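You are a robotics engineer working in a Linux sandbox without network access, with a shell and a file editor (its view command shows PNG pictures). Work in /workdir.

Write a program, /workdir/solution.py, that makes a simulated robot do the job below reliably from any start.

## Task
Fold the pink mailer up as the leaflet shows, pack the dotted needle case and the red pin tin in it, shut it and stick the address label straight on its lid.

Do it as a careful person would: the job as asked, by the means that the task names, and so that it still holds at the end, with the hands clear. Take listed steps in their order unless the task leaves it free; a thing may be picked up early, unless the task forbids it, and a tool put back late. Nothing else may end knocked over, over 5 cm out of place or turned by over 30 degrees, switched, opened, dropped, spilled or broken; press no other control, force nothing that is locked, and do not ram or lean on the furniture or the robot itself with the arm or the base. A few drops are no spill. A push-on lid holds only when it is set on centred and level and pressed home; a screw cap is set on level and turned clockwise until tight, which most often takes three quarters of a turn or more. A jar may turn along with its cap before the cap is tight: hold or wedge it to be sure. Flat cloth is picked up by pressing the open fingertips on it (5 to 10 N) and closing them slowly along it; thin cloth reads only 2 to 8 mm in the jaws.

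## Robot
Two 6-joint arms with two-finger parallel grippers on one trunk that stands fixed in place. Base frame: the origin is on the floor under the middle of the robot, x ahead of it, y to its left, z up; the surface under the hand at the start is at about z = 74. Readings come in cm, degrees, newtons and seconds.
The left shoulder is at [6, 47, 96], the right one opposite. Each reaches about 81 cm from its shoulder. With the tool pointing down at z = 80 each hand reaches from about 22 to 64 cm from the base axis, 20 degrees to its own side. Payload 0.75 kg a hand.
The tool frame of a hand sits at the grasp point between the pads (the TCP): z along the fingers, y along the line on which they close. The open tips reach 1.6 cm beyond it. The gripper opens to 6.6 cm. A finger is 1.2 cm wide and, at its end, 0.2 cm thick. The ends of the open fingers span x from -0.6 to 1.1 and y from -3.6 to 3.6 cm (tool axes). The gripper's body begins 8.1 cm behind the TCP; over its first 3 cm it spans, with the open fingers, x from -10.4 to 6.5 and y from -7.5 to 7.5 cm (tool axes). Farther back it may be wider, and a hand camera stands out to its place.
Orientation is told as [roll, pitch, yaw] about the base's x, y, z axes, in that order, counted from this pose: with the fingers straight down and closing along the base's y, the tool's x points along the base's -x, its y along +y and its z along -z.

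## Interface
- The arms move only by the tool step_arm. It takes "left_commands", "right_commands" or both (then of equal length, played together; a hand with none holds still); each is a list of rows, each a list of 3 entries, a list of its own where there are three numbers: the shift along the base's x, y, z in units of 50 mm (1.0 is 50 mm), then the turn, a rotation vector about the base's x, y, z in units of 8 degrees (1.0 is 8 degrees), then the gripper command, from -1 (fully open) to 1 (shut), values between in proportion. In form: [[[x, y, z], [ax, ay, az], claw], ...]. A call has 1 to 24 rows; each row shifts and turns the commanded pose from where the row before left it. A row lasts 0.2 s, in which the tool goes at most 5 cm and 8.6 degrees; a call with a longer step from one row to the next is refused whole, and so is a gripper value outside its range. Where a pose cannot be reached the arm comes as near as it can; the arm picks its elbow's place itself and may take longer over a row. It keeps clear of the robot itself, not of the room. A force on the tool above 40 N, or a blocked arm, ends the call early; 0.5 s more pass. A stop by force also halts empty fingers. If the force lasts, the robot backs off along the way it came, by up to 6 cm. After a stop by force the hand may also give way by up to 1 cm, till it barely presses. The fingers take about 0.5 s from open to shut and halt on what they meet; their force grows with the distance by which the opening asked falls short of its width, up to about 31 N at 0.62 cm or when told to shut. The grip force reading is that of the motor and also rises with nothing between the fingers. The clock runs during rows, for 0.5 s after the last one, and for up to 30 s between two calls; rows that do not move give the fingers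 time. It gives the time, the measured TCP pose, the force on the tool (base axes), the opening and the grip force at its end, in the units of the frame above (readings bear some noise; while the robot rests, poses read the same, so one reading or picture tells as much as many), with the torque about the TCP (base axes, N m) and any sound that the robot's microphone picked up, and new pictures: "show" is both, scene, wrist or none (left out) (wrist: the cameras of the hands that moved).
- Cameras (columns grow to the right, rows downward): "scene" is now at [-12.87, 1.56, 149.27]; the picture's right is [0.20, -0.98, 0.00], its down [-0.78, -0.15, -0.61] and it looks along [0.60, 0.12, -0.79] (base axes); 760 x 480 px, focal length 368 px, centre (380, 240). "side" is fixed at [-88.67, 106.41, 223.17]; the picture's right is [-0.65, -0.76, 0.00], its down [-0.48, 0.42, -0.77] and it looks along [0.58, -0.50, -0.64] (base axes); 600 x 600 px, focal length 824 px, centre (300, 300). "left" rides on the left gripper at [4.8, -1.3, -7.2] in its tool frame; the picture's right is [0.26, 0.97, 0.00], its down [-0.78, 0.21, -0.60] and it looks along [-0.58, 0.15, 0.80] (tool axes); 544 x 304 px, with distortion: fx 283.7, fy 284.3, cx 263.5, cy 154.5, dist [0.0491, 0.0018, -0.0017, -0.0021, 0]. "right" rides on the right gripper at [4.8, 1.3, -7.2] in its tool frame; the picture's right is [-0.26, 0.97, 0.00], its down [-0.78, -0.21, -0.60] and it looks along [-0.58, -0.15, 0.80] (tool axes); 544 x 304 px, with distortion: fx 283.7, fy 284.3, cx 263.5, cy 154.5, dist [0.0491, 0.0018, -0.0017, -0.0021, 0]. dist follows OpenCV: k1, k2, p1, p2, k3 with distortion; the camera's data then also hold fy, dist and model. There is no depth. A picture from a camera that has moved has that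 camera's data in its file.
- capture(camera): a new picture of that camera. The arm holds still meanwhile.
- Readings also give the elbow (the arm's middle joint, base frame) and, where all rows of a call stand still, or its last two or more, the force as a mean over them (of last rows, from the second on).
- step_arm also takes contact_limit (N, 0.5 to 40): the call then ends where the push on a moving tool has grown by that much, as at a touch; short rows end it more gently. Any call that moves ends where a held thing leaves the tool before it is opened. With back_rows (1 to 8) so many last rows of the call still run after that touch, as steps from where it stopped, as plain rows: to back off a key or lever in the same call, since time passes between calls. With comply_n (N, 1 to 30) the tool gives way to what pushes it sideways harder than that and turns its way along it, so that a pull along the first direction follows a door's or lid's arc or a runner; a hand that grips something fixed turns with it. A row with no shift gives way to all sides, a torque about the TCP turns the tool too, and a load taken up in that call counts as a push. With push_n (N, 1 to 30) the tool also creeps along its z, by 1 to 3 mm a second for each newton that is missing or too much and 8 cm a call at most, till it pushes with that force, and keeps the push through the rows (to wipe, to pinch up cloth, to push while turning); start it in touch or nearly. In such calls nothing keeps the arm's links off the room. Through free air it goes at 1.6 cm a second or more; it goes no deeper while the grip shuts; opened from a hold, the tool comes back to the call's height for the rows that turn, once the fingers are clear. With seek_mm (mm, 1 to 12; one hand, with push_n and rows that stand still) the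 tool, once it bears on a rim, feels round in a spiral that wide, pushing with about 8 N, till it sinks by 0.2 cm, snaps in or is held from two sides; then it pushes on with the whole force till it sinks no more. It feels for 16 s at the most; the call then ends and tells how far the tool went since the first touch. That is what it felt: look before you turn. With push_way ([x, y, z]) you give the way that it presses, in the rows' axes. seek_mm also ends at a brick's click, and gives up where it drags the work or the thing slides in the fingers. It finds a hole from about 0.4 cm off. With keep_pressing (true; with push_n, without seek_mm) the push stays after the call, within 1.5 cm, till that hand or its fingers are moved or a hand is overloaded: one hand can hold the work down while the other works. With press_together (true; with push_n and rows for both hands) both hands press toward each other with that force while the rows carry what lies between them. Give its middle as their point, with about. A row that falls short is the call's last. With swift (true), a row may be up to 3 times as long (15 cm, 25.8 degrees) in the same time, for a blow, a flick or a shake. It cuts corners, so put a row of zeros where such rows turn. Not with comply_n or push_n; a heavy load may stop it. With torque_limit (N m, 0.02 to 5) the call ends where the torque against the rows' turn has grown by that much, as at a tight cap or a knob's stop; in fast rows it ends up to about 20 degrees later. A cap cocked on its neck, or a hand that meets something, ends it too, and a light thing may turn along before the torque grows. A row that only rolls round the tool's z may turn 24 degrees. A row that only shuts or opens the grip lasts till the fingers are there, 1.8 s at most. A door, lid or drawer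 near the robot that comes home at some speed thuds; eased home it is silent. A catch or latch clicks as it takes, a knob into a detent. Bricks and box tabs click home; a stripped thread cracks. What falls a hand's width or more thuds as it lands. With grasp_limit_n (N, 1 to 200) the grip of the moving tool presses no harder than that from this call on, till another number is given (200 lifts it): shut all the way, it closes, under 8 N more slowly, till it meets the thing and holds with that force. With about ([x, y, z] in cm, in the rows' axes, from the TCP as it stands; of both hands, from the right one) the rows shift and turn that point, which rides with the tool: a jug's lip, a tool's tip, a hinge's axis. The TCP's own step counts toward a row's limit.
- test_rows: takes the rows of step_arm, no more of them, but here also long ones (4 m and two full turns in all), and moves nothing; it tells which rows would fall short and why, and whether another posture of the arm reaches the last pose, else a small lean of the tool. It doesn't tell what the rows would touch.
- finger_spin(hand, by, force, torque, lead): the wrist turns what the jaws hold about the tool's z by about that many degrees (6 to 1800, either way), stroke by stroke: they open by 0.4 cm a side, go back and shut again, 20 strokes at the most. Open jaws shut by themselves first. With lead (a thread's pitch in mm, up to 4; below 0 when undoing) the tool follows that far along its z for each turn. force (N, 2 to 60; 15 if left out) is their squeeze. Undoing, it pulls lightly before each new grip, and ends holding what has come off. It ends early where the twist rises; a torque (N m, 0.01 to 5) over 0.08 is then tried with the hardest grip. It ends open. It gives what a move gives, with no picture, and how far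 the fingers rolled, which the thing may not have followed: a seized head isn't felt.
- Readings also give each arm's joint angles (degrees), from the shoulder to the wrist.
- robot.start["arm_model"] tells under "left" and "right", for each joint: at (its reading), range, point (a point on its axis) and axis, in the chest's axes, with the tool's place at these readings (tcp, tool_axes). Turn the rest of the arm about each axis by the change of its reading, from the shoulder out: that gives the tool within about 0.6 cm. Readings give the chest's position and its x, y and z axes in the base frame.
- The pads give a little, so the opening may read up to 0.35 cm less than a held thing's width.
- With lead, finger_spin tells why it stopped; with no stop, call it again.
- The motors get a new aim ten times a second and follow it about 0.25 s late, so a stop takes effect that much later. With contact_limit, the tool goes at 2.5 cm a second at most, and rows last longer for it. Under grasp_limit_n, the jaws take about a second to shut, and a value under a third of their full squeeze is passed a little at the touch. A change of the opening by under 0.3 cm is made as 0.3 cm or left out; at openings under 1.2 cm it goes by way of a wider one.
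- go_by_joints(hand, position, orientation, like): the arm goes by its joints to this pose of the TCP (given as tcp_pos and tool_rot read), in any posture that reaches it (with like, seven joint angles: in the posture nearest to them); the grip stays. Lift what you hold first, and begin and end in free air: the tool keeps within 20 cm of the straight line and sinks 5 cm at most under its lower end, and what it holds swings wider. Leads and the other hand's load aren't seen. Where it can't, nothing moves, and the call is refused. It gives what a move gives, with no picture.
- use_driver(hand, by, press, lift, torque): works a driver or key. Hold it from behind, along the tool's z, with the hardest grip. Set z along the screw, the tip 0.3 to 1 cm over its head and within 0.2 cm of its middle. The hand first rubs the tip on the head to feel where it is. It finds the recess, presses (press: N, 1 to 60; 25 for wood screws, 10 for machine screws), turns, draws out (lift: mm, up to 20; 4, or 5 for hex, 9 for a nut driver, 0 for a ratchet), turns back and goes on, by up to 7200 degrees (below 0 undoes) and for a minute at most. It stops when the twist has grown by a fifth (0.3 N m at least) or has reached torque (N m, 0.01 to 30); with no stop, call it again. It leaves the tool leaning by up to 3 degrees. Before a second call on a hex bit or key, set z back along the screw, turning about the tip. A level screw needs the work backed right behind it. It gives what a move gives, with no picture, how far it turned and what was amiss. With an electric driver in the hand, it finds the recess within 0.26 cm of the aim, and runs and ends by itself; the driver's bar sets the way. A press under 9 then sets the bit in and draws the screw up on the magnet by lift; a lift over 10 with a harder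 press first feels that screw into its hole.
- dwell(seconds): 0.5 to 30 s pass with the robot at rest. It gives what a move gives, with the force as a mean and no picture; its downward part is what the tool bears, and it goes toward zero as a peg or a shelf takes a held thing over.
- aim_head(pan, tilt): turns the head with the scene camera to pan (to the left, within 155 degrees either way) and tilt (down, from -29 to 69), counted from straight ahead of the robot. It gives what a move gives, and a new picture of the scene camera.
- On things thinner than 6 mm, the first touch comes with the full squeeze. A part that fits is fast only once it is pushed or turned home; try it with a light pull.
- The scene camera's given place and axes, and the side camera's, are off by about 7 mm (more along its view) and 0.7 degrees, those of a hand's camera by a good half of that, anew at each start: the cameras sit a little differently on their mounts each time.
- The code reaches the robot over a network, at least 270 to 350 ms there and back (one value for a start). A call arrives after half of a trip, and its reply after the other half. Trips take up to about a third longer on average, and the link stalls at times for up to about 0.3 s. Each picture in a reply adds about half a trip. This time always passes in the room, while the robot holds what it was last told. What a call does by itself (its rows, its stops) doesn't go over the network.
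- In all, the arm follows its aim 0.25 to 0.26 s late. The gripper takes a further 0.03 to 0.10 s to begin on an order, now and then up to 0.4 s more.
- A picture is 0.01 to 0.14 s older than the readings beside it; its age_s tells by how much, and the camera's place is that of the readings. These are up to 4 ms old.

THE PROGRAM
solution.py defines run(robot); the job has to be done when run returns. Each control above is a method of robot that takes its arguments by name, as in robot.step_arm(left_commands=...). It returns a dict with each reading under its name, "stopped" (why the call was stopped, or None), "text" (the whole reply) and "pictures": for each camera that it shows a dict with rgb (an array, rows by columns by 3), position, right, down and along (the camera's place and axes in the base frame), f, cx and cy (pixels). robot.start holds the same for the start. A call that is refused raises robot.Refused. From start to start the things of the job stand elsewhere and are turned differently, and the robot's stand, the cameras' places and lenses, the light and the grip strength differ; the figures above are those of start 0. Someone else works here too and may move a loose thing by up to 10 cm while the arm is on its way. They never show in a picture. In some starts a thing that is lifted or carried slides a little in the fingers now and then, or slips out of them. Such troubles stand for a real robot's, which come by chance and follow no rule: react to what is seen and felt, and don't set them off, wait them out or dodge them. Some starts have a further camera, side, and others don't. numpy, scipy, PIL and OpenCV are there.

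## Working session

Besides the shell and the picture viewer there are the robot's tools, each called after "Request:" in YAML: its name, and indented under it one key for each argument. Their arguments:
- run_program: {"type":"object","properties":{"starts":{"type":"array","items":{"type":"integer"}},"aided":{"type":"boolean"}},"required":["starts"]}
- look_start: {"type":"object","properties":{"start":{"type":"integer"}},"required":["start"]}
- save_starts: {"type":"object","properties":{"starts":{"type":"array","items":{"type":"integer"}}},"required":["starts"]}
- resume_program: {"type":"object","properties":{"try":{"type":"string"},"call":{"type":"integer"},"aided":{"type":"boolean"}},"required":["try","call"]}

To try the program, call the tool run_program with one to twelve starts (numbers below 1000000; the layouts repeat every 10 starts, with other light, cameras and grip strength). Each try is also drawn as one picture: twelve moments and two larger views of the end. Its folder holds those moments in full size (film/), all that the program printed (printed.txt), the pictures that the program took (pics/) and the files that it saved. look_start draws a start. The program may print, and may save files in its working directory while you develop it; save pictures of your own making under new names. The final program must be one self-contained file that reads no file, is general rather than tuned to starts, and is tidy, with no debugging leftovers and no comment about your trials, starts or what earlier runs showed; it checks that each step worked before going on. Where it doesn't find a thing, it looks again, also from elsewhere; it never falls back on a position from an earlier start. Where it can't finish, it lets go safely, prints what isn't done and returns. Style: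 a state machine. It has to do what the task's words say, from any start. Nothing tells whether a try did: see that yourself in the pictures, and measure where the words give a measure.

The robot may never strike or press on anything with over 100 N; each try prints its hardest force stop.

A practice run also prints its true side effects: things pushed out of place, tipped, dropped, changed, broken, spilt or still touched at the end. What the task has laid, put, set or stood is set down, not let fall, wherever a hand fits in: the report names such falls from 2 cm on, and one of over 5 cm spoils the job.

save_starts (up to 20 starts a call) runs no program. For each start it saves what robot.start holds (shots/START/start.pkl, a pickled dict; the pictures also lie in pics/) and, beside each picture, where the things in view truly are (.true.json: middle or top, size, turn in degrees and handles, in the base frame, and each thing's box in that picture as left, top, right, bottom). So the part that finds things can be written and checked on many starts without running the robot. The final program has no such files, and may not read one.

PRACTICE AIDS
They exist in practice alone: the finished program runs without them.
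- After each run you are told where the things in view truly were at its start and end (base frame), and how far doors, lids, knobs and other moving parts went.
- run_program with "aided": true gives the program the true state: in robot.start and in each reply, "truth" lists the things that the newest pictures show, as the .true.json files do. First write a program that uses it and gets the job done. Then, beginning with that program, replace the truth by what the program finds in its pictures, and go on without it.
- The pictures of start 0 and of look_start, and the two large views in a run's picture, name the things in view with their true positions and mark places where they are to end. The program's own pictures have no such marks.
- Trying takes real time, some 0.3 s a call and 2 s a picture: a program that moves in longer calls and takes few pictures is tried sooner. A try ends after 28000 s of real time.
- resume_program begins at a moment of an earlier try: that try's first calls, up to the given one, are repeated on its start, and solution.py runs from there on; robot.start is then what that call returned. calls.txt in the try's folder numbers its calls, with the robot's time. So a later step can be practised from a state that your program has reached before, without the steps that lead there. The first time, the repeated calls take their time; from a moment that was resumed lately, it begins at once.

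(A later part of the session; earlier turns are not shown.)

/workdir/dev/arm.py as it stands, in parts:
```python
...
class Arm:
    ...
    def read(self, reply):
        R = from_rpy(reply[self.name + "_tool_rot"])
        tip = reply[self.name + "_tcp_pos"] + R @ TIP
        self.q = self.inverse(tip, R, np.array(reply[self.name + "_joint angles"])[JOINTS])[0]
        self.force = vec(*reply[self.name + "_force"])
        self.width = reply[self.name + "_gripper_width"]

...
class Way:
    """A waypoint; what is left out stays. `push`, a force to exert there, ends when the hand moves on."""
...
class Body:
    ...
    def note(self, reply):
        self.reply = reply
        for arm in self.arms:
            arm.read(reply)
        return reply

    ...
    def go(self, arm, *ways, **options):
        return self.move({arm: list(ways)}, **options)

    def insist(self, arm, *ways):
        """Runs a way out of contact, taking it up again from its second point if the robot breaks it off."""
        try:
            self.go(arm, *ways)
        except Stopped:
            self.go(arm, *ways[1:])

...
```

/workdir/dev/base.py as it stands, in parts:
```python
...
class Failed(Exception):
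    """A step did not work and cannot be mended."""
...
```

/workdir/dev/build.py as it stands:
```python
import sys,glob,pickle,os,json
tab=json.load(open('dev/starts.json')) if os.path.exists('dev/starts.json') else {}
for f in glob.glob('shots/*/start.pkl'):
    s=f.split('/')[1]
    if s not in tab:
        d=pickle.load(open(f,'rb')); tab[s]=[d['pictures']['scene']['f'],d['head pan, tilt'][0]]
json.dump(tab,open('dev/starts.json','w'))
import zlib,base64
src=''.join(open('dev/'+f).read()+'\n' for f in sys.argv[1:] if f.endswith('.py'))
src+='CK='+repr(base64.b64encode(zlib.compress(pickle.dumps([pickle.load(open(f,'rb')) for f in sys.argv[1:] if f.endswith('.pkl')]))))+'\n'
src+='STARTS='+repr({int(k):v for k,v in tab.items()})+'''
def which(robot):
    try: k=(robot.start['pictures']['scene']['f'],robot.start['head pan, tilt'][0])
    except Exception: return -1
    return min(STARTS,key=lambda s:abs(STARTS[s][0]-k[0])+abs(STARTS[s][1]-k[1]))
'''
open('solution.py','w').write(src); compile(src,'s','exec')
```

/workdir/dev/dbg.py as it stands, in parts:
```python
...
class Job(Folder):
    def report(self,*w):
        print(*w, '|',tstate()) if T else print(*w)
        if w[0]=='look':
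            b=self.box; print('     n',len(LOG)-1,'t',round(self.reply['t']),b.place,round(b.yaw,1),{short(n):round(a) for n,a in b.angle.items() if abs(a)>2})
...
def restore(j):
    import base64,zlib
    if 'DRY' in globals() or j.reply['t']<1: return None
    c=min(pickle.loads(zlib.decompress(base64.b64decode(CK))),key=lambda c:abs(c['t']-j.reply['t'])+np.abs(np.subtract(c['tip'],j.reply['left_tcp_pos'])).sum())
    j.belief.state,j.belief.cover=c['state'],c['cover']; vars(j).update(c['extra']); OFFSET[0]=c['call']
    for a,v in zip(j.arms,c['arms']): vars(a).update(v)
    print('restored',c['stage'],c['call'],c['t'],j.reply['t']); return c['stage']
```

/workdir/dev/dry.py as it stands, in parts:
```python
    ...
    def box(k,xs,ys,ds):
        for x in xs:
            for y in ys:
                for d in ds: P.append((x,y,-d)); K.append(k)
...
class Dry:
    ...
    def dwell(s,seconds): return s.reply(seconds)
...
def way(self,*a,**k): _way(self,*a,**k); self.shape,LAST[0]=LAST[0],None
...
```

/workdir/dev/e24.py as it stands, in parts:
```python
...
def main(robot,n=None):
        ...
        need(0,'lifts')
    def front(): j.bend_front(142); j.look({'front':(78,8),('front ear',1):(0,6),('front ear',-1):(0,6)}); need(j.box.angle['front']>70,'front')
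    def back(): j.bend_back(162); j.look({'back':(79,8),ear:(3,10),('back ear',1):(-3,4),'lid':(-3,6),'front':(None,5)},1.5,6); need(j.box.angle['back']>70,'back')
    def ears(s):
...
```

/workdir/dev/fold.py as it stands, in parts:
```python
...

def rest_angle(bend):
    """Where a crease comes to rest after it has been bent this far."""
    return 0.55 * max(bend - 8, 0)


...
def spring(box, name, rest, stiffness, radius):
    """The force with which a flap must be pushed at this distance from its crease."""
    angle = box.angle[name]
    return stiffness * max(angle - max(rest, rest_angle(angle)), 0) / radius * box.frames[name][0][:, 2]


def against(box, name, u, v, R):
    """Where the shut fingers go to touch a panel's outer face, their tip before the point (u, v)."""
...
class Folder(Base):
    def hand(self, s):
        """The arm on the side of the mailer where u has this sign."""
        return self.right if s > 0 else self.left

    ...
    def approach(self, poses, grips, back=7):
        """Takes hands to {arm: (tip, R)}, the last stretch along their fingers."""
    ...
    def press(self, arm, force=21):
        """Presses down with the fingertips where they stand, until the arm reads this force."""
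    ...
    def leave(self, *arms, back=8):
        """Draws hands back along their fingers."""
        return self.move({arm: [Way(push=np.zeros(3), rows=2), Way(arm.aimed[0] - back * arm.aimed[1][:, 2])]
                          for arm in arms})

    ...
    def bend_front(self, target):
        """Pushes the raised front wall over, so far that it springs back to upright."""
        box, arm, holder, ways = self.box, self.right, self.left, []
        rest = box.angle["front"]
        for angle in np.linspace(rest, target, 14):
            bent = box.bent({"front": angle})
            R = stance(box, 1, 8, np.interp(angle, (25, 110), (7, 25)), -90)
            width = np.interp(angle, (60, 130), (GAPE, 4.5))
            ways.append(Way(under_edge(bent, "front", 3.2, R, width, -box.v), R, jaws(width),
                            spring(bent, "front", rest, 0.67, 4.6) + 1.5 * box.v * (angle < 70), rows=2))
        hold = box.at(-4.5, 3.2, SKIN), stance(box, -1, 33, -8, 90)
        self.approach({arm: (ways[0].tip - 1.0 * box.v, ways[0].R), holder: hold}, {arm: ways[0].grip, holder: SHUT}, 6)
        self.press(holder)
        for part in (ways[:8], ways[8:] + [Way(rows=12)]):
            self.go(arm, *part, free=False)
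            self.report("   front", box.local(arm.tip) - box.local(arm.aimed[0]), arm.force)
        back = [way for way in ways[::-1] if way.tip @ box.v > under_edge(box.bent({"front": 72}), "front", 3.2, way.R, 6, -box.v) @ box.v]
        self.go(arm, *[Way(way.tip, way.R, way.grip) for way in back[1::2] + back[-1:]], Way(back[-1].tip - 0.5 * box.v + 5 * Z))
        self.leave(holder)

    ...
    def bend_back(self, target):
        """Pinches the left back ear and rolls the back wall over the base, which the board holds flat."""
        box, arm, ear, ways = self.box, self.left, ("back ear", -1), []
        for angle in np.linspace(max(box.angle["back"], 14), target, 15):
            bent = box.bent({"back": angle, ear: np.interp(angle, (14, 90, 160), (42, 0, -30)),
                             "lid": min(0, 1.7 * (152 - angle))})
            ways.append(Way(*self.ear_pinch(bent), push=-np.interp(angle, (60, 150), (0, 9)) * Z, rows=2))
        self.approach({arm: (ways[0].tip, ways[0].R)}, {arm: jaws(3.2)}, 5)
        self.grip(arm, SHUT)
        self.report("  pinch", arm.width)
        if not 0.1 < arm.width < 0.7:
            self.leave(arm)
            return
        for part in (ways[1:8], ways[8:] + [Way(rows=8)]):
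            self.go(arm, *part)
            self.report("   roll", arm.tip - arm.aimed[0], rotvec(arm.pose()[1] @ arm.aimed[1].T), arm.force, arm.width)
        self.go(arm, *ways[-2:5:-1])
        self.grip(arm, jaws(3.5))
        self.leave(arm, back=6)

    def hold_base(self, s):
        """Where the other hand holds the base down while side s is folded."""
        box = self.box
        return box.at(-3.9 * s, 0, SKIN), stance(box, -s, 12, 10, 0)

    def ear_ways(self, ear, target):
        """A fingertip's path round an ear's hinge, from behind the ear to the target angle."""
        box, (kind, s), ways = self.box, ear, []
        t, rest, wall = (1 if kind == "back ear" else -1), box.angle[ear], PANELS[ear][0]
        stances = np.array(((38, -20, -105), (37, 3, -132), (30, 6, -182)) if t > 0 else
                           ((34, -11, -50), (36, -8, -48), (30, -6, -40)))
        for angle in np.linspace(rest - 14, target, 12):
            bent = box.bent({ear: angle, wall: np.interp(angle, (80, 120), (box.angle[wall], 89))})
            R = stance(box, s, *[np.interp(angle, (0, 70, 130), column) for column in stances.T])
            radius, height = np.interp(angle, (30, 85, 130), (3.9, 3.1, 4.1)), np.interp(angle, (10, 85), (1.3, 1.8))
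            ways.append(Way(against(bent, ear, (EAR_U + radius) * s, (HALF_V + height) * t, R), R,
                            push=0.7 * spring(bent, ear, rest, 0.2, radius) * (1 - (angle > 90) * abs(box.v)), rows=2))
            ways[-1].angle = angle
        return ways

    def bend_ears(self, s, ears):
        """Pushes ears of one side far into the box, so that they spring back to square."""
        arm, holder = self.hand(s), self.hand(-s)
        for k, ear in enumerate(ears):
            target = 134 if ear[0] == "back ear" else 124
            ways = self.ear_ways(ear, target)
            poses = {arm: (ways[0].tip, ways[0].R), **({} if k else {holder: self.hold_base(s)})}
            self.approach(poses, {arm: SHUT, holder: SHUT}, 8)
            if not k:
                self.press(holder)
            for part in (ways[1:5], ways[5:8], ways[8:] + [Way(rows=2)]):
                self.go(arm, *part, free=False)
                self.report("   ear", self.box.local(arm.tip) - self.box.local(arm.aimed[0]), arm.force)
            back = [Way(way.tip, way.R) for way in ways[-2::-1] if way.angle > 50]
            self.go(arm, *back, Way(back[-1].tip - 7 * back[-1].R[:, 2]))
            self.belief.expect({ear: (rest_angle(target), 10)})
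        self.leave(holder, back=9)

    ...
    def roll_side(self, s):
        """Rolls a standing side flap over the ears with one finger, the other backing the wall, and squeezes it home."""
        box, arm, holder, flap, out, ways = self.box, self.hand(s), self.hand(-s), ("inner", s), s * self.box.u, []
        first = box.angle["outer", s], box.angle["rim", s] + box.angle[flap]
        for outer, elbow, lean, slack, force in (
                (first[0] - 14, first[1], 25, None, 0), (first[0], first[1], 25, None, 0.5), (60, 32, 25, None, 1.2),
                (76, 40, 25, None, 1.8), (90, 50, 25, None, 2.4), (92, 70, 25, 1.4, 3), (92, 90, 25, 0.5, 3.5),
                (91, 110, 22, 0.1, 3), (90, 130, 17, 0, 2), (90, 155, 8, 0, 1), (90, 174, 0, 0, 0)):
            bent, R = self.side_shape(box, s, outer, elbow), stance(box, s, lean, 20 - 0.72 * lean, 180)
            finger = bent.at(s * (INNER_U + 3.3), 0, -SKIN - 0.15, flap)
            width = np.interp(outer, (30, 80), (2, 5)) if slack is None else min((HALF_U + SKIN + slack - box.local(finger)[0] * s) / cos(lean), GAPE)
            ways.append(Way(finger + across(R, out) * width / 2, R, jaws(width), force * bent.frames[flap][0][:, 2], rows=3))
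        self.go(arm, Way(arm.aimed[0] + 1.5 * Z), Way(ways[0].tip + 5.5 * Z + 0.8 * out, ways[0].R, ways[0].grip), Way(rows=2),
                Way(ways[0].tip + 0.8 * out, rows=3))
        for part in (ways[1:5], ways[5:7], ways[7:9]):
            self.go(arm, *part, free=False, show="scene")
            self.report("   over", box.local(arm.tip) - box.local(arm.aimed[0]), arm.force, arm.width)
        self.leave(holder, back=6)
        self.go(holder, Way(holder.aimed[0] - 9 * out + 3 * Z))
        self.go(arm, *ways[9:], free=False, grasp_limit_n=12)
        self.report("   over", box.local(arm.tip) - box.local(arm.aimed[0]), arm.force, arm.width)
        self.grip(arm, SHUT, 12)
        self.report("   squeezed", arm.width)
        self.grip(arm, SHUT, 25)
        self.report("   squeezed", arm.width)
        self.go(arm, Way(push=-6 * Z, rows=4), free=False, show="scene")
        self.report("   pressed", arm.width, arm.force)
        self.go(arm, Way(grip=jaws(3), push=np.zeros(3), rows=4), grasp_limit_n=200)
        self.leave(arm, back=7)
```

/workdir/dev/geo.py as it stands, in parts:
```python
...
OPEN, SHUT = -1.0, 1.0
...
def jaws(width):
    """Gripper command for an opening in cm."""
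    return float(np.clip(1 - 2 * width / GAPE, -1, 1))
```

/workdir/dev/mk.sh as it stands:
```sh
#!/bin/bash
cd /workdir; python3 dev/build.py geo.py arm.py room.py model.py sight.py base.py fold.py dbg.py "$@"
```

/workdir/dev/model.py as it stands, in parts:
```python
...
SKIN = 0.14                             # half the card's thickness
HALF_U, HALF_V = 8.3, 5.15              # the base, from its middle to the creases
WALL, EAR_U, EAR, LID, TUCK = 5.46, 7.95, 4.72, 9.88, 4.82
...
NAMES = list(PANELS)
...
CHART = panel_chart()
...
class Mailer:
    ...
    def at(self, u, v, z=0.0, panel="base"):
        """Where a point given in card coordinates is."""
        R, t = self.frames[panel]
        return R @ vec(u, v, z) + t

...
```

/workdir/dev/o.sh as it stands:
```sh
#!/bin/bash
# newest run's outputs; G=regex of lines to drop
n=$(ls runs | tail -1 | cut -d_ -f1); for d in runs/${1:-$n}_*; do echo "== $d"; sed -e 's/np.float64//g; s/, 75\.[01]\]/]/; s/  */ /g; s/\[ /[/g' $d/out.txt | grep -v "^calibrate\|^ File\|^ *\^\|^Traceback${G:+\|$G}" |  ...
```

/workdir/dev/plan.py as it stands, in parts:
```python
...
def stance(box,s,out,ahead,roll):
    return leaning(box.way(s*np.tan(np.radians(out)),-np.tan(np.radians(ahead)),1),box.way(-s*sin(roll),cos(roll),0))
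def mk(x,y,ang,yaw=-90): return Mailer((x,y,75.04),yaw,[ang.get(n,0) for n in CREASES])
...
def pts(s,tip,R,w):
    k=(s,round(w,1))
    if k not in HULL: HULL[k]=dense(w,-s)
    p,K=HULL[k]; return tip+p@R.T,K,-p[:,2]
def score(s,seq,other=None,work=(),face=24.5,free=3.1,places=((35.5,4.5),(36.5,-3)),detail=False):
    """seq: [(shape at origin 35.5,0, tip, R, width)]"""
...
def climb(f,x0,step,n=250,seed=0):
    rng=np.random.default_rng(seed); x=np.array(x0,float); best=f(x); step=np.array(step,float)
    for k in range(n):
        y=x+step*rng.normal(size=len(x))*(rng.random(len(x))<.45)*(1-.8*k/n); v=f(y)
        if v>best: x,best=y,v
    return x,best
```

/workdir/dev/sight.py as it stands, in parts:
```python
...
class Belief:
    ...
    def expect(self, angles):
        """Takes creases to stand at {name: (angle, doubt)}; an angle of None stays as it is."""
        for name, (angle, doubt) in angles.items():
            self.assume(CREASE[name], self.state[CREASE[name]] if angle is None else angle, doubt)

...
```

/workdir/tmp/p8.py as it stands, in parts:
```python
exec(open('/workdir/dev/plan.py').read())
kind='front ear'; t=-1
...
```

```bash
cd /workdir; grep -h "tilt\| lift" runs/032_start*/out.txt runs/031_start1/out.txt | cut -c1-150; grep -h "LWT\|RWT" runs/0[0-3]*/out.txt | grep -v "^ *over\|^ *raise\|squeezed\|pressed" | cut -c1-170 | head -40
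```

```text
  lift ('back ear', -1) 26 -0.18 | M[29.6, -3.6, 75.0]-91/0 
   tilt -16 6.15 6.0 [-2.5  7.7 22.5] | M[29.6, -4.2, 75.0]-92/0 LBE=23
   tilt -26 6.15 5.83 [-2.9  9.1 24.8] | M[29.6, -4.2, 75.0]-92/0 LBE=36
  lift front 42 0.0 | M[34.8, -1.0, 75.1]-91/0 LBE=42
   tilt -16 6.33 6.22 [-7.6 -4.3 23.8] | M[35.1, -0.8, 75.0]-91/0 FW=21
   tilt -42 6.33 5.88 [-7.4 -6.1 26.4] | M[35.1, -0.8, 75.0]-91/0 FW=51
  lift ('inner', 1) 42 0.0 | M[35.1, -0.8, 75.0]-91/0 FW=22 LBE=42
   tilt -16 6.17 6.12 [-3.  -6.2 24.3] | M[35.1, 0.2, 75.0]-92/0 LBE=42 RIW=10 RWT=10
   tilt -42 6.17 5.88 [-2.  -7.  26.3] | M[35.1, 0.3, 75.0]-91/0 LBE=42 RIW=42 RWT=7
  lift ('inner', -1) 42 0.0 | M[35.1, 0.2, 75.1]-91/0 LBE=42 RIW=16
   tilt -16 6.05 6.0 [-2.9  7.2 22.8] | M[35.0, -0.8, 75.0]-91/0 LBE=42 LIW=13 LWT=6 RIW=16
   tilt -42 6.05 5.88 [-1.5  7.1 26.3] | M[35.0, -1.0, 75.0]-91/0 LBE=42 LIW=40 LWT=8 RIW=16
  lift ('back ear', -1) 34 -0.34 | M[34.7, 1.0, 75.0]-95/0 
   tilt -16 5.89 5.77 [-1.3  8.3 23.2] | M[34.7, 0.5, 75.1]-95/0 LBE=23
   tilt -34 5.89 5.49 [-3.3  7.4 23.9] | M[34.7, 0.5, 75.1]-95/0 LBE=46
  lift front 42 0.0 | M[35.1, -0.5, 75.1]-91/0 LBE=42
   tilt -16 6.29 6.17 [-8.6 -5.5 24.6] | M[35.3, -0.5, 75.0]-90/0 FW=21
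   tilt -42 6.29 5.86 [-9.3 -6.6 27.3] | M[35.4, -0.4, 75.0]-91/0 FW=51
  lift ('inner', 1) 42 0.0 | M[35.4, -0.5, 75.0]-91/0 FW=22 LBE=42
  lift ('back ear', -1) 42 -0.34 | M[34.7, 0.2, 75.0]-115/0 
   tilt -16 5.92 5.77 [-1.6  6.7 23.9] | M[34.4, -0.5, 75.0]-115/0 LBE=23
   tilt -42 5.92 5.04 [-1.5  8.7 25.8] | M[34.4, -0.6, 75.1]-115/0 LBE=51
  File "solution.py", line 1007, in lift_edge
            Way(tip + out + 3.5 * Z, turn(0.4 * tilt * along) @ R), grasp_limit_n=200)
 M [40.2, 1.2, 75.0] -92.0 0 BW=0 FW=0 LBE=0 LFE=0 LIW=-0 LOW=0 LWT=-0 RFE=-0 ROW=0 RWT=-0
 M [40.2, 1.2, 75.0] -92.0 0 BW=0 FW=0 LBE=0 LFE=0 LIW=-0 LOW=0 LWT=-0 RFE=-0 ROW=0 RWT=-0
 M [40.2, 1.2, 75.0] -92.0 0 BW=0 FW=0 LBE=0 LFE=0 LIW=-0 LOW=0 LWT=-0 RFE=-0 ROW=0 RWT=-0
 M [40.2, 1.2, 75.0] -92.0 0 BW=0 FW=0 LBE=0 LFE=0 LIW=-0 LOW=0 LWT=-0 RFE=-0 ROW=0 RWT=-0
 M [40.2, 1.2, 75.0] -92.0 0 BW=0 FW=0 LBE=0 LFE=0 LIW=-0 LOW=0 LWT=-0 RFE=-0 ROW=0 RWT=-0
 M [40.2, 1.2, 75.0] -92.0 0 BW=0 FW=0 LBE=0 LFE=0 LIW=-0 LOW=0 LWT=-0 RFE=-0 ROW=0 RWT=-0
 M [40.2, 1.2, 75.0] -92.0 0 BW=0 FW=0 LBE=0 LFE=0 LIW=-0 LOW=0 LWT=-0 RFE=-0 ROW=0 RWT=-0
 M [40.2, 1.2, 75.0] -92.0 0 BW=0 FW=0 LBE=0 LFE=0 LIW=-0 LOW=0 LWT=-0 RFE=-0 ROW=0 RWT=-0
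 M [40.2, 1.2, 75.0] -92.0 0 BW=0 FW=0 LBE=0 LFE=0 LIW=-0 LOW=0 LWT=-0 RFE=-0 ROW=0 RWT=-0
 M [40.2, 1.2, 75.0] -92.0 0 BW=0 FW=0 LBE=0 LFE=0 LIW=-0 LOW=0 LWT=-0 RFE=-0 ROW=0 RWT=-0
 M [40.2, 1.2, 75.0] -92.0 0 BW=0 FW=0 LBE=0 LFE=0 LIW=-0 LOW=0 LWT=-0 RFE=-0 ROW=0 RWT=-0
 M [40.2, 1.2, 75.0] -92.0 0 BW=0 FW=0 LBE=0 LFE=0 LIW=-0 LOW=0 LWT=-0 RFE=-0 ROW=0 RWT=-0
 M [40.2, 1.2, 75.0] -92.0 0 BW=0 FW=0 LBE=0 LFE=0 LIW=-0 LOW=0 LWT=-0 RFE=-0 ROW=0 RWT=-0
 M [40.3, 1.2, 75.0] -91.0 0 BW=0 FW=0 LBE=0 LFE=0 LIW=-0 LOW=0 LWT=-0 RFE=0 ROW=0 RWT=-0
 M [40.3, 1.2, 75.0] -91.0 0 BW=0 FW=0 LBE=0 LFE=0 LIW=-0 LOW=0 LWT=-0 RFE=0 ROW=0 RWT=-0
 M [40.3, 1.2, 75.0] -91.0 0 BW=0 FW=0 LBE=0 LFE=0 LIW=-0 LOW=0 LWT=-0 RFE=0 ROW=0 RWT=-0
 M [40.3, 1.2, 75.0] -91.0 0 BW=0 FW=0 LBE=0 LFE=0 LIW=-0 LOW=0 LWT=-0 RFE=0 ROW=0 RWT=-0
 M [40.3, 1.2, 75.0] -91.0 0 BW=0 FW=0 LBE=0 LFE=0 LIW=-0 LOW=0 LWT=-0 RFE=0 ROW=0 RWT=-0
 M [40.3, 1.2, 75.0] -91.0 0 BW=0 FW=0 LBE=0 LFE=0 LIW=-0 LOW=0 LWT=-0 RFE=0 ROW=0 RWT=-0
 M [40.3, 1.2, 75.0] -91.0 0 BW=0 FW=0 LBE=0 LFE=0 LIW=-0 LOW=0 LWT=-0 RFE=0 ROW=0 RWT=-0
 M [40.3, 1.2, 75.0] -91.0 0 BW=0 FW=0 LBE=0 LFE=0 LIW=-0 LOW=0 LWT=-0 RFE=0 ROW=0 RWT=-0
 M [40.3, 1.2, 75.0] -91.0 0 BW=0 FW=0 LBE=0 LFE=0 LIW=-0 LOW=0 LWT=-0 RFE=0 ROW=0 RWT=-0
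  back M [40.3, 1.2, 75.0] -91.0 0 BW=0 FW=0 LBE=0 LFE=0 LIW=-0 LOW=0 LWT=-0 RFE=0 ROW=0 RWT=-0
 M [40.3, 1.2, 75.0] -91.0 0 BW=0 FW=0 LBE=0 LFE=0 LIW=-0 LOW=0 LWT=-0 RFE=0 ROW=0 RWT=-0
  back M [40.3, 1.2, 75.0] -91.0 0 BW=0 FW=0 LBE=0 LFE=0 LIW=-0 LOW=0 LWT=-0 RFE=0 ROW=0 RWT=-0
 M [40.3, 1.2, 75.0] -91.0 0 BW=0 FW=0 LBE=0 LFE=0 LOW=0 LWT=-0 RBE=0 RFE=0 ROW=0 RWT=-0
  back M [40.3, 1.2, 75.0] -91.0 0 BW=0 FW=0 LBE=0 LFE=0 LIW=-0 LOW=0 LWT=-0 RFE=0 ROW=0 RWT=-0
 M [40.3, 1.2, 75.0] -91.0 0 BW=0 FW=0 LBE=0 LFE=0 LOW=0 LWT=-0 RBE=0 RFE=0 ROW=0 RWT=-0
  back M [40.3, 1.2, 75.0] -91.0 0 BW=0 FW=0 LBE=0 LFE=0 LIW=-0 LOW=0 LWT=-0 RFE=0 ROW=0 RWT=-0
10s M [40.3, 1.2, 75.0] -91.0 0 BW=0 FW=0 LBE=0 LFE=0 LIW=-0 LOW=0 LWT=-0 RFE=0 ROW=0 RWT=-0
 M [40.2, 1.2, 75.0] -92.0 0 BW=0 FW=0 LBE=0 LFE=0 LIW=-0 LOW=0 LWT=-0 RFE=0 ROW=0 RWT=-0
 M [40.2, 1.2, 75.0] -92.0 0 BW=0 FW=0 LBE=0 LFE=0 LIW=-0 LOW=0 LWT=-0 RFE=0 ROW=0 RWT=-0
 M [40.3, 1.2, 75.0] -92.0 0 BW=0 FW=0 LBE=0 LFE=0 LIW=-0 LOW=0 LWT=-0 RFE=0 ROW=0 RWT=-0
 M [40.3, 1.2, 75.0] -92.0 0 BW=-0 FW=0 LBE=0 LFE=0 LIW=-0 LOW=0 LWT=-0 RFE=0 ROW=0 RWT=-0
 M [40.3, 1.2, 75.0] -92.0 0 BW=0 FW=0 LBE=0 LFE=0 LIW=-0 LOW=0 LWT=-0 RFE=0 ROW=0 RWT=-0
 M [40.3, 1.1, 75.0] -92.0 0 BW=0 FW=0 LBE=0 LFE=0 LIW=-0 LOW=0 LWT=-0 RFE=0 ROW=0 RWT=-0
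 M [40.4, 1.1, 75.0] -91.0 0 BW=0 FW=0 LBE=0 LFE=0 LIW=-0 LOW=0 LWT=-0 RFE=0 ROW=0 RWT=-0
 M [40.4, 1.1, 75.0] -91.0 0 BW=0 FW=0 LBE=0 LFE=0 LIW=-0 LOW=0 LWT=-0 RFE=0 ROW=0 RWT=-0
 M [40.4, 1.1, 75.0] -91.0 0 BW=0 FW=0 LBE=0 LFE=0 LIW=-0 LOW=0 LWT=-0 RFE=0 ROW=0 RWT=-0
 M [40.2, 1.2, 75.0] -92.0 0 BW=0 FW=0 LBE=0 LFE=0 LIW=-0 LOW=0 LWT=-0 RFE=-0 ROW=0 RWT=-0
```

```bash
cd /workdir; cat > dev/e25.py <<'E'
def main(robot,n=None):
    j=Job(robot); stage=restore(j)
    s=-1; arm,holder=j.hand(s),j.hand(-s)
    for k,ear in enumerate([('back ear',s),('front ear',s)]):
        ways=j.ear_ways(ear,134 if k==0 else 124)
        j.approach({arm:(ways[0].tip,ways[0].R),**({} if k else {holder:j.hold_base(s)})},{arm:SHUT,holder:SHUT},8)
        if not k: j.press(holder)
        j.go(arm,*ways[1:],free=False); j.report('in')
        back=[Way(w.tip,w.R) for w in ways[-2::-1] if w.angle>45]
        fwd=[w for w in ways if w.angle>55]
        for dw in ((3,8,25) if k==0 else (0,0,0,0)):
            j.go(arm,*back,Way(rows=2)); j.report(' out')
            j.go(arm,*fwd,free=False); j.report('in')
            if dw: j.note(robot.dwell(seconds=dw)); j.report('dwelt',dw)
        j.go(arm,*back,Way(rows=2)); j.report(' out')
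        j.note(robot.dwell(seconds=10)); j.report(' later')
        j.go(arm,Way(back[-1].tip-7*back[-1].R[:,2]))
        j.belief.expect({ear:(70,10)})
E
dev/mk.sh e25.py runs/032_start6/ck4_71.pkl
```

```text
(no output)
```

Request:
resume_program:
  try: "032_start6"
  call: 71
  aided: true

```text
start 6: the program ran to its end; ended at 381 s after 28 calls; force stops 0; side effects: order box is still touched; picture: runs/036_start6/film.png
truly, at the start (base frame, cm): pink mailer middle [29.6, -3.6, 75.0], turned -91.0 degrees; dotted needle case middle [46.8, 23.9, 75.7], turned -99.0 degrees; pink mailer inside top [30.0, -3.6, 75.2], turned -91.0 degrees; red pin tin middle [29.1, 20.5, 75.7], turned -108.0 degrees; address label middle [36.5, -32.8, 82.4], turned -91.0 degrees; pink mailer right outer wall middle [29.4, -14.7, 75.0], turned to 0.0 degrees (shut 90.0, open 0.0); pink mailer right back ear middle [37.1, -14.0, 75.0], turned to 0.0 degrees (shut 90.0, open 0.0); pink mailer right wall top middle [29.3, -17.8, 75.0], turned to -0.0 degrees (shut 90.0, open 0.0); pink mailer right inner wall middle [29.2, -20.8, 75.0], turned to -0.0 degrees (shut 90.0, open 0.0); pink mailer back wall middle [37.5, -3.8, 75.0], turned to -0.0 degrees (shut 90.0, open 0.0); black project board middle [36.6, -3.7, 74.4], turned -91.0 degrees; pink mailer right front ear middle [21.6, -13.6, 75.0], turned to -0.0 degrees (shut 90.0, open 0.0); pink mailer right lid wing middle [45.1, -13.1, 75.0], turned to 0.0 degrees (shut 90.0, open 0.0); pink mailer left inner wall middle [30.0, 13.6, 75.0], turned to -0.0 degrees (shut 90.0, open 0.0); pink mailer left wall top middle [30.0, 10.6, 75.0], turned to -0.0 degrees (shut 90.0, open 0.0); pink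 mailer left outer wall middle [29.9, 7.5, 75.0], turned to 0.0 degrees (shut 90.0, open 0.0)
truly, at the end (base frame, cm): pink mailer middle [36.2, -1.5, 75.0], turned -85.0 degrees; dotted needle case middle [46.9, 23.9, 75.7], turned -99.0 degrees; pink mailer inside top [36.6, -1.5, 75.2], turned -85.0 degrees; red pin tin middle [29.0, 21.7, 75.7], turned -98.0 degrees; address label middle [36.5, -32.7, 82.4], turned -91.0 degrees; black project board middle [36.7, -3.7, 74.4], turned -91.0 degrees; pink mailer front wall middle [30.4, -2.1, 77.7], turned to 75.2 degrees (shut 90.0, open 0.0); pink mailer right outer wall middle [37.1, -12.6, 75.0], turned to 0.1 degrees (shut 90.0, open 0.0); pink mailer right front ear middle [30.9, -12.2, 77.4], turned to -10.8 degrees (shut 90.0, open 0.0); pink mailer back wall middle [42.2, -1.0, 77.6], turned to 70.5 degrees (shut 90.0, open 0.0); pink mailer left front ear middle [31.7, 6.8, 78.1], turned to 71.6 degrees (shut 90.0, open 0.0); pink mailer left inner wall middle [34.7, 15.5, 75.9], turned to 15.7 degrees (shut 90.0, open 0.0); pink mailer right back ear middle [43.2, -11.2, 77.4], turned to -3.9 degrees (shut 90.0, open 0.0); pink mailer left wall top middle [34.9, 12.6, 75.1], turned to 1.0 degrees (shut 90.0, open 0.0); pink mailer right wall top middle [37.4, -15.7, 75.0], turned to 0.1 degrees (shut 90.0, open 0.0); pink mailer left outer wall middle [35.2, 9.5, 75.1], turned to 0.4 degrees (shut 90.0, open 0.0)
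truly, parts that move: pink mailer right outer wall turns from 90 (shut) to 0 (open) degrees: 0 at the start, 0 to 0.1 on the way, 0.1 at the end; pink mailer right back ear turns from 90 (shut) to 0 (open) degrees: 0 at the start, -4.1 to 0 on the way, -3.9 at the end; pink mailer right wall top turns from 90 (shut) to 0 (open) degrees: -0 at the start, -0 to 0.2 on the way, 0.1 at the end; pink mailer right inner wall turns from 90 (shut) to 0 (open) degrees: -0 at the start, -0 to 16.2 on the way, 16.2 at the end; pink mailer back wall turns from 90 (shut) to 0 (open) degrees: -0 at the start, -0 to 76.2 on the way, 70.5 at the end; pink mailer right front ear turns from 90 (shut) to 0 (open) degrees: -0 at the start, -10.9 to -0 on the way, -10.8 at the end; pink mailer right lid wing turns from 90 (shut) to 0 (open) degrees: 0 at the start, 0 to 0.7 on the way, 0.7 at the end; pink mailer left inner wall turns from 90 (shut) to 0 (open) degrees: -0 at the start, -0 to 15.7 on the way, 15.7 at the end
```

```bash
cd /workdir; dev/o.sh | sed 's/M\[.*\/0//; s/ RBE.*//'
```

```text
== runs/036_start6
model restored 4 71 247.1 247.1
 press [0. 0. -9.15] [-4.6 -6.7 20.6] |  BW=76 FW=81 LBE=4 LIW=16
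in |  BW=74 FW=81 LBE=126 LFE=-9
 out |  BW=73 FW=81 LBE=64 LIW=16
in |  BW=73 FW=81 LBE=127 LFE=-9
dwelt 3 |  BW=73 FW=81 LBE=128 LFE=-9
 out |  BW=72 FW=81 LBE=74 LIW=16
in |  BW=72 FW=81 LBE=128 LFE=-9
dwelt 8 |  BW=72 FW=81 LBE=129 LFE=-9
 out |  BW=72 FW=81 LBE=76 LIW=16
in |  BW=72 FW=81 LBE=128 LFE=-9
dwelt 25 |  BW=71 FW=81 LBE=131 LFE=-9
 out |  BW=70 FW=81 LBE=78 LFE=-9 LIW=16 RFE=-11
 later |  BW=70 FW=81 LBE=78 LFE=-9 LIW=16 RFE=-11
in |  BW=70 FW=78 LBE=78 LFE=127
 out |  BW=70 FW=77 LBE=78 LFE=64 LIW=16
in |  BW=70 FW=77 LBE=78 LFE=127
 out |  BW=70 FW=76 LBE=78 LFE=68 LIW=16
in |  BW=70 FW=76 LBE=78 LFE=125
 out |  BW=70 FW=76 LBE=78 LFE=70 LIW=16
in |  BW=70 FW=76 LBE=78 LFE=125
 out |  BW=70 FW=75 LBE=78 LFE=71 LIW=16
in |  BW=70 FW=75 LBE=78 LFE=126
 out |  BW=70 FW=75 LBE=78 LFE=72 LIW=16
 later |  BW=70 FW=75 LBE=78 LFE=72 LIW=16
real 228
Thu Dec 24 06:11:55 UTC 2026
```

```bash
cd /workdir; cat > tmp/p10.py <<'E'
exec(open('/workdir/dev/plan.py').read())
t=int(ARGS[0]); kind='back ear' if t>0 else 'front ear'; okind='front ear' if t>0 else 'back ear'
E=np.array([-18,0,25,50,75,100,125,150])
def build(s):
    ang={'front':86,'back':85,(okind,s):87*(t<0),('inner',s):17,'lid':-3}
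    return [mk(35.5,0,{**ang,(kind,s):max(e,0)}) for e in E],[mk(35.5,0,{**ang,(kind,s):e}) for e in E]
SH={s:build(s) for s in (1,)}
FP=np.array([(x,y*(.2+.25*d),-d) for d in np.arange(0,6,.25) for y in(-1,1) for x in np.linspace(-.6-.42*d,.6+.15*d,7)])
def contact(c,s,tip,R):
    Rr,tt=c.frames[kind,s]; l=(tip+FP@R.T-tt)@Rr; k=NAMES.index((kind,s))
    ins=CHART[np.clip(((l[:,1]+12)*20).astype(int),0,759),np.clip(((l[:,0]+21)*20).astype(int),0,839)]==k
    l=l[ins]; w=np.exp((l[:,2]-l[:,2].max())/.1)
    return l[:,2].max(),abs(w@l[:,0]/w.sum())-7.95,abs(w@l[:,1]/w.sum())-5.15
def seq(s,x):
    out=[]; info=[]
    for e,b,c in zip(E,*SH[s]):
        a=[np.interp(e,(0,75,150),x[k::3]) for k in range(3)]; R=stance(b,s,*a); n=c.frames[kind,s][0][:,2]
        tip=c.at(s*(7.95+np.interp(e,(30,85,135),(3.9,3.2,4.0))),t*(5.15+np.interp(e,(10,85,150),(1.3,1.8,1.1))),0,(kind,s)); z,r,h=contact(c,s,tip,R)
        out.append((b,tip-(z+SKIN)*n,R,0)); info.append((e,z,r,h))
    return out,np.array(info)
b=SH[1][0][0]; H=pts(-1,b.at(-4.4,0,SKIN),stance(b,-1,16,8,0),0)[0]
def f(x,detail=False):
    S,info=seq(1,x); r=score(1,S,H,[(kind,1)],free=6,face=25.5,places=((35.5,4.5),(37,-2)),detail=detail)
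    lever=info[:,3]/info[:,2]
    return (r,info[1:].T.round(1)) if detail else min(r,.9)-1.2*max(lever[2:4].max(),.6)-2*max(lever[6],.42)-2*max(lever[7],.35)-.001*np.abs(np.diff(np.reshape(x,(3,3)),axis=0)).sum()
for x0 in ([(38,-20,-105,37,3,-132,25,18,-170),(38,-20,-105,37,3,-120,25,15,-110)] if t>0 else [(34,-11,-50,36,-8,-48,28,-14,-40),(34,-11,-60,36,-8,-80,28,-10,-110)]):
    x,b=climb(f,x0,(4,4,12)*3,330); print(x.round(),round(b,2),*f(x,True),sep='\n',flush=True)
E
(python3 tmp/p10.py 1 > tmp/o0.txt & python3 tmp/p10.py -1 > tmp/o1.txt; wait); cat tmp/o0.txt tmp/o1.txt
```

```text
[  41.  -26.  -98.   48.   -0. -115.   49.   14. -161.]
-2.15
(np.float64(0.6175795290026677), {"rail-('inner', 1)": 0.8, 'q5': 1.1, 'limit': 1.7, "finger-('wing', 1)": 1.8, 'table': 1.8, "tip-('outer', 1)": 2.1})
[[  0.   25.   50.   75.  100.  125.  150. ]
 [  0.4   0.2   0.3   0.4   0.4   0.4   0.5]
 [  4.4   4.1   3.6   3.2   3.2   3.5   3.6]
 [  1.5   1.7   2.    2.2   2.1   1.8   1.6]]
[  33.  -19. -109.   48.    3. -108.   46.   10.  -80.]
-2.54
(np.float64(-0.06418859710536333), {"rail-('wing', 1)": -0.0, 'q5': 1.1, "finger-('wing', 1)": 1.4, "cube-('inner', 1)": 1.7, 'limit': 1.8, 'table': 2.3})
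[[  0.   25.   50.   75.  100.  125.  150. ]
 [  0.5   0.2   0.3   0.4   0.4   0.4   0.2]
 [  4.4   4.1   3.6   3.3   3.4   3.9   3.8]
 [  1.7   1.8   2.1   2.3   2.1   1.9   1.3]]
[ 22. -10. -38.  35.  -8. -40.  35. -16. -28.]
-2.46
(np.float64(0.35768873465533074), {"rail-('wing', 1)": 0.4, 'finger-front': 1.0, 'limit': 1.5, 'q5': 1.6, 'feeder': 2.0, "tip-('outer', 1)": 2.4})
[[  0.   25.   50.   75.  100.  125.  150. ]
 [  1.9   0.8   0.3   0.3   0.4   0.5   0.5]
 [  4.7   4.6   4.1   3.2   3.2   3.6   3.7]
 [  3.4   2.5   2.2   2.3   2.2   2.    1.8]]
[  34.   -9.  -55.   47.   -9.  -84.   44.  -10. -107.]
-1.87
(np.float64(0.6376637634260734), {"rail-('wing', 1)": 0.8, 'q5': 1.3, "cube-('inner', 1)": 1.3, 'feeder': 2.0, "tip-('outer', 1)": 2.3, 'limit': 2.4})
[[  0.   25.   50.   75.  100.  125.  150. ]
 [  1.1   0.4   0.4   0.5   0.4   0.3   0.2]
 [  4.7   4.3   3.8   3.5   3.5   4.    3.7]
 [  2.6   2.6   2.6   2.3   2.1   1.8   1.3]]
```

```bash
cd /workdir; python3 - <<'E'
s=open('dev/fold.py').read()
s=s.replace("return 0.55 * max(bend - 8, 0)","return (0.625 if held else 0.55) * max(bend - 8, 0)").replace('def rest_angle(bend):\n    """Where a crease comes to rest after it has been bent this far."""','def rest_angle(bend, held=False):\n    """Where a crease comes to rest after it has been bent this far, and perhaps held there a while."""')
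s=s.replace("ways[8:] + [Way(rows=12)]","ways[8:] + [Way(rows=24)]").replace("ways[8:] + [Way(rows=8)]","ways[8:] + [Way(rows=24)]")
s=s.replace('box.bent({"front": 72})','box.bent({"front": 78})').replace("self.go(arm, *ways[-2:5:-1])","self.go(arm, *ways[-2:6:-1])")
a=s.index('        stances = np.array(((38'); b=s.index('    def bend_ears')
s=s[:a]+'''        stances = np.array(((40, -24, -100), (44, 0, -118), (44, 14, -162)) if t > 0 else
                           ((34, -10, -55), (42, -8, -80), (42, -9, -105)))
        for angle in np.linspace(rest - 14, target, 14):
            bent = box.bent({ear: angle, wall: box.angle[wall] + np.interp(angle, (80, 140), (0, 7))})
            R = stance(box, s, *[np.interp(angle, (0, 75, 150), column) for column in stances.T])
            radius = np.interp(angle, (30, 85, 135), (3.9, 3.2, 4.0))
            height = np.interp(angle, (10, 85, 150), (1.3, 1.8, 1.1))
            ways.append(Way(against(bent, ear, (EAR_U + radius) * s, (HALF_V + height) * t, R), R,
                            push=0.7 * spring(bent, ear, rest, 0.2, radius) * (1 - (angle > 90) * abs(box.v)), rows=2))
            ways[-1].angle = angle
        return ways

'''+s[b:]
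s=s.replace('target = 134 if ear[0] == "back ear" else 124','target = 152 if ear[0] == "back ear" else 147')
s=s.replace("for part in (ways[1:5], ways[5:8], ways[8:] + [Way(rows=2)]):","for part in (ways[1:10], ways[10:] + [Way(rows=16)]):")
s=s.replace("if way.angle > 50]","if way.angle > 70]").replace("{ear: (rest_angle(target), 10)}","{ear: (rest_angle(target, True), 10)}")
s=s.replace("return box.at(-3.9 * s, 0, SKIN), stance(box, -s, 12, 10, 0)","return box.at(-4.2 * s, 0, SKIN), stance(box, -s, 15, 8, 0)")
s=s.replace("""        self.go(arm, Way(grip=jaws(3), push=np.zeros(3), rows=4), grasp_limit_n=200)
        self.leave(arm, back=7)""","""        self.insist(arm, Way(push=np.zeros(3)), Way(grip=jaws(arm.width + 1.5), rows=4))
        self.report("   open", arm.width, arm.force)
        self.leave(arm, back=7)
        raise Failed("stop")""")
open('dev/fold.py','w').write(s)
s=open('dev/e24.py').read()
s=s.replace("'front':(78,8)","'front':(85,8)").replace("'back':(79,8)","'back':(84,8)")
open('dev/e24.py','w').write(s)
E
dev/mk.sh e24.py runs/032_start6/ck2_52.pkl; python3 dev/dry.py 6 2>&1| grep "\[[a-z_]*:\|##\|Err\|line" | grep -A9 "stage [456]"
```

```text
## stage 4
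    [bend_ears:1153] l finger-('back ear', -1) 0.6 @2; r cube-('wing', 1) -0.0 @3; l finger-('wing', -1) 0.2 @3
    [bend_ears:1156] l d405-('wing', -1) 0.3 @0
    [bend_ears:1153] l rail-('wing', -1) 0.3 @8
    [bend_ears:1153] l rail-('wing', -1) 0.1 @0; r finger-front 0.6 @3
    [bend_ears:1156] l rail-('wing', -1) 0.1 @2
## stage 5
    [bend_ears:1149] l finger-('front ear', -1) 0.4 @4
    [bend_ears:1151] l finger-('front ear', -1) 0.4 @0
    [bend_ears:1151] l finger-('front ear', -1) 0.4 @0
    [bend_ears:1151] l finger-('front ear', -1) 0.4 @0
    [bend_ears:1151] l finger-('front ear', -1) 0.4 @0
    [bend_ears:1151] l finger-('front ear', -1) 0.4 @0
    [bend_ears:1153] l finger-('front ear', -1) 0.4 @0
    [bend_ears:1153] l finger-('front ear', -1) 0.4 @0; r finger-('back ear', 1) 0.6 @2; l cube-('wing', -1) -0.0 @3; r finger-('wing', 1) 0.2 @3
    [bend_ears:1156] r d405-('wing', 1) 0.3 @0
--
## stage 6
    [raise_side:1177] r finger-('front ear', 1) 0.4 @4
    [raise_side:1178] r finger-('front ear', 1) 0.4 @0
    [raise_side:1178] r finger-('front ear', 1) 0.4 @0
    [raise_side:1178] r finger-('front ear', 1) 0.4 @0
    [raise_side:1178] r finger-('front ear', 1) 0.4 @0
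    [raise_side:1178] r finger-('front ear', 1) 0.4 @0
    [raise_side:1180] r finger-('front ear', 1) 0.4 @0
    [raise_side:1180] r finger-('front ear', 1) 0.4 @0
    [roll_side:1200] r finger-('front ear', 1) 0.4 @0
```

```bash
cd /workdir; sed -i 's/return box.at(-4.2 \* s, 0, SKIN), stance(box, -s, 15, 8, 0)/return box.at(-3.8 * s, 0, SKIN), stance(box, -s, 13, 12, 0)/' dev/fold.py; dev/mk.sh e24.py runs/032_start6/ck2_52.pkl; python3 dev/dry.py 6 2>&1| grep "\[[a-z_]*:\|##\|Err\|line" | grep -A9 "stage [456]" | grep "hands\|##\|feeder\|cube"
```

```text
## stage 4
## stage 5
## stage 6
    [raise_side:1180] hands 0.3 @5
```

Request:
resume_program:
  try: "032_start6"
  call: 52
  aided: true

```text
start 6: the program ran to its end; ended at 380 s after 61 calls; force stops 0; side effects: order box left side is still touched; order box left inner is still touched; picture: runs/037_start6/film.png
truly, at the start (base frame, cm): pink mailer middle [29.6, -3.6, 75.0], turned -91.0 degrees; dotted needle case middle [46.8, 23.9, 75.7], turned -99.0 degrees; pink mailer inside top [30.0, -3.6, 75.2], turned -91.0 degrees; red pin tin middle [29.1, 20.5, 75.7], turned -108.0 degrees; address label middle [36.5, -32.8, 82.4], turned -91.0 degrees; pink mailer right outer wall middle [29.4, -14.7, 75.0], turned to 0.0 degrees (shut 90.0, open 0.0); pink mailer right back ear middle [37.1, -14.0, 75.0], turned to 0.0 degrees (shut 90.0, open 0.0); pink mailer right wall top middle [29.3, -17.8, 75.0], turned to -0.0 degrees (shut 90.0, open 0.0); pink mailer right inner wall middle [29.2, -20.8, 75.0], turned to -0.0 degrees (shut 90.0, open 0.0); pink mailer back wall middle [37.5, -3.8, 75.0], turned to -0.0 degrees (shut 90.0, open 0.0); black project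 board middle [36.6, -3.7, 74.4], turned -91.0 degrees; pink mailer right front ear middle [21.6, -13.6, 75.0], turned to -0.0 degrees (shut 90.0, open 0.0); pink mailer right lid wing middle [45.1, -13.1, 75.0], turned to 0.0 degrees (shut 90.0, open 0.0); pink mailer left inner wall middle [30.0, 13.6, 75.0], turned to -0.0 degrees (shut 90.0, open 0.0); pink mailer left wall top middle [30.0, 10.6, 75.0], turned to -0.0 degrees (shut 90.0, open 0.0); pink mailer left outer wall middle [29.9, 7.5, 75.0], turned to 0.0 degrees (shut 90.0, open 0.0)
truly, at the end (base frame, cm): pink mailer middle [31.6, 1.1, 78.9], turned -93.0 degrees; dotted needle case middle [46.8, 23.9, 75.7], turned -99.0 degrees; pink mailer inside top [32.0, 1.1, 79.0], turned -93.0 degrees; red pin tin middle [29.2, 21.9, 75.7], turned -104.0 degrees; address label middle [36.5, -32.8, 82.4], turned -91.0 degrees; pink mailer left inner wall middle [32.6, 6.7, 84.0], turned to 112.8 degrees (shut 90.0, open 0.0); pink mailer left wall top middle [33.1, 8.0, 86.2], turned to 33.2 degrees (shut 90.0, open 0.0); pink mailer left outer wall middle [32.5, 8.7, 83.3], turned to 88.7 degrees (shut 90.0, open 0.0); pink mailer left front ear middle [29.1, 8.4, 84.2], turned to 89.1 degrees (shut 90.0, open 0.0); pink mailer left back ear middle [36.0, 8.3, 82.8], turned to 89.1 degrees (shut 90.0, open 0.0); pink mailer front wall middle [26.4, 0.7, 82.6], turned to 77.4 degrees (shut 90.0, open 0.0); pink mailer right inner wall middle [30.8, -15.7, 76.2], turned to 16.3 degrees (shut 90.0, open 0.0); pink mailer right front ear middle [28.2, -7.6, 80.8], turned to 81.9 degrees (shut 90.0, open 0.0); pink mailer right wall top middle [30.8, -12.7, 76.0], turned to 0.1 degrees (shut 90.0, open 0.0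); pink mailer left lid wing middle [41.2, 7.8, 89.3], turned to 0.5 degrees (shut 90.0, open 0.0); pink mailer back wall middle [37.7, 0.5, 80.4], turned to 77.1 degrees (shut 90.0, open 0.0)
truly, parts that move: pink mailer right outer wall turns from 90 (shut) to 0 (open) degrees: 0 at the start, -0.4 to 0.7 on the way, 0 at the end; pink mailer right back ear turns from 90 (shut) to 0 (open) degrees: 0 at the start, -19.6 to 146.5 on the way, 83 at the end; pink mailer right wall top turns from 90 (shut) to 0 (open) degrees: -0 at the start, -0 to 9.6 on the way, 0.1 at the end; pink mailer right inner wall turns from 90 (shut) to 0 (open) degrees: -0 at the start, -0.3 to 41.6 on the way, 16.3 at the end; pink mailer back wall turns from 90 (shut) to 0 (open) degrees: -0 at the start, -0.2 to 143.7 on the way, 77.1 at the end; pink mailer right front ear turns from 90 (shut) to 0 (open) degrees: -0 at the start, -15.7 to 144.6 on the way, 81.9 at the end; pink mailer right lid wing turns from 90 (shut) to 0 (open) degrees: 0 at the start, 0 to 0.7 on the way, 0.5 at the end; pink mailer left inner wall turns from 90 (shut) to 0 (open) degrees: -0 at the start, -0 to 124.4 on the way, 112.8 at the end
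```

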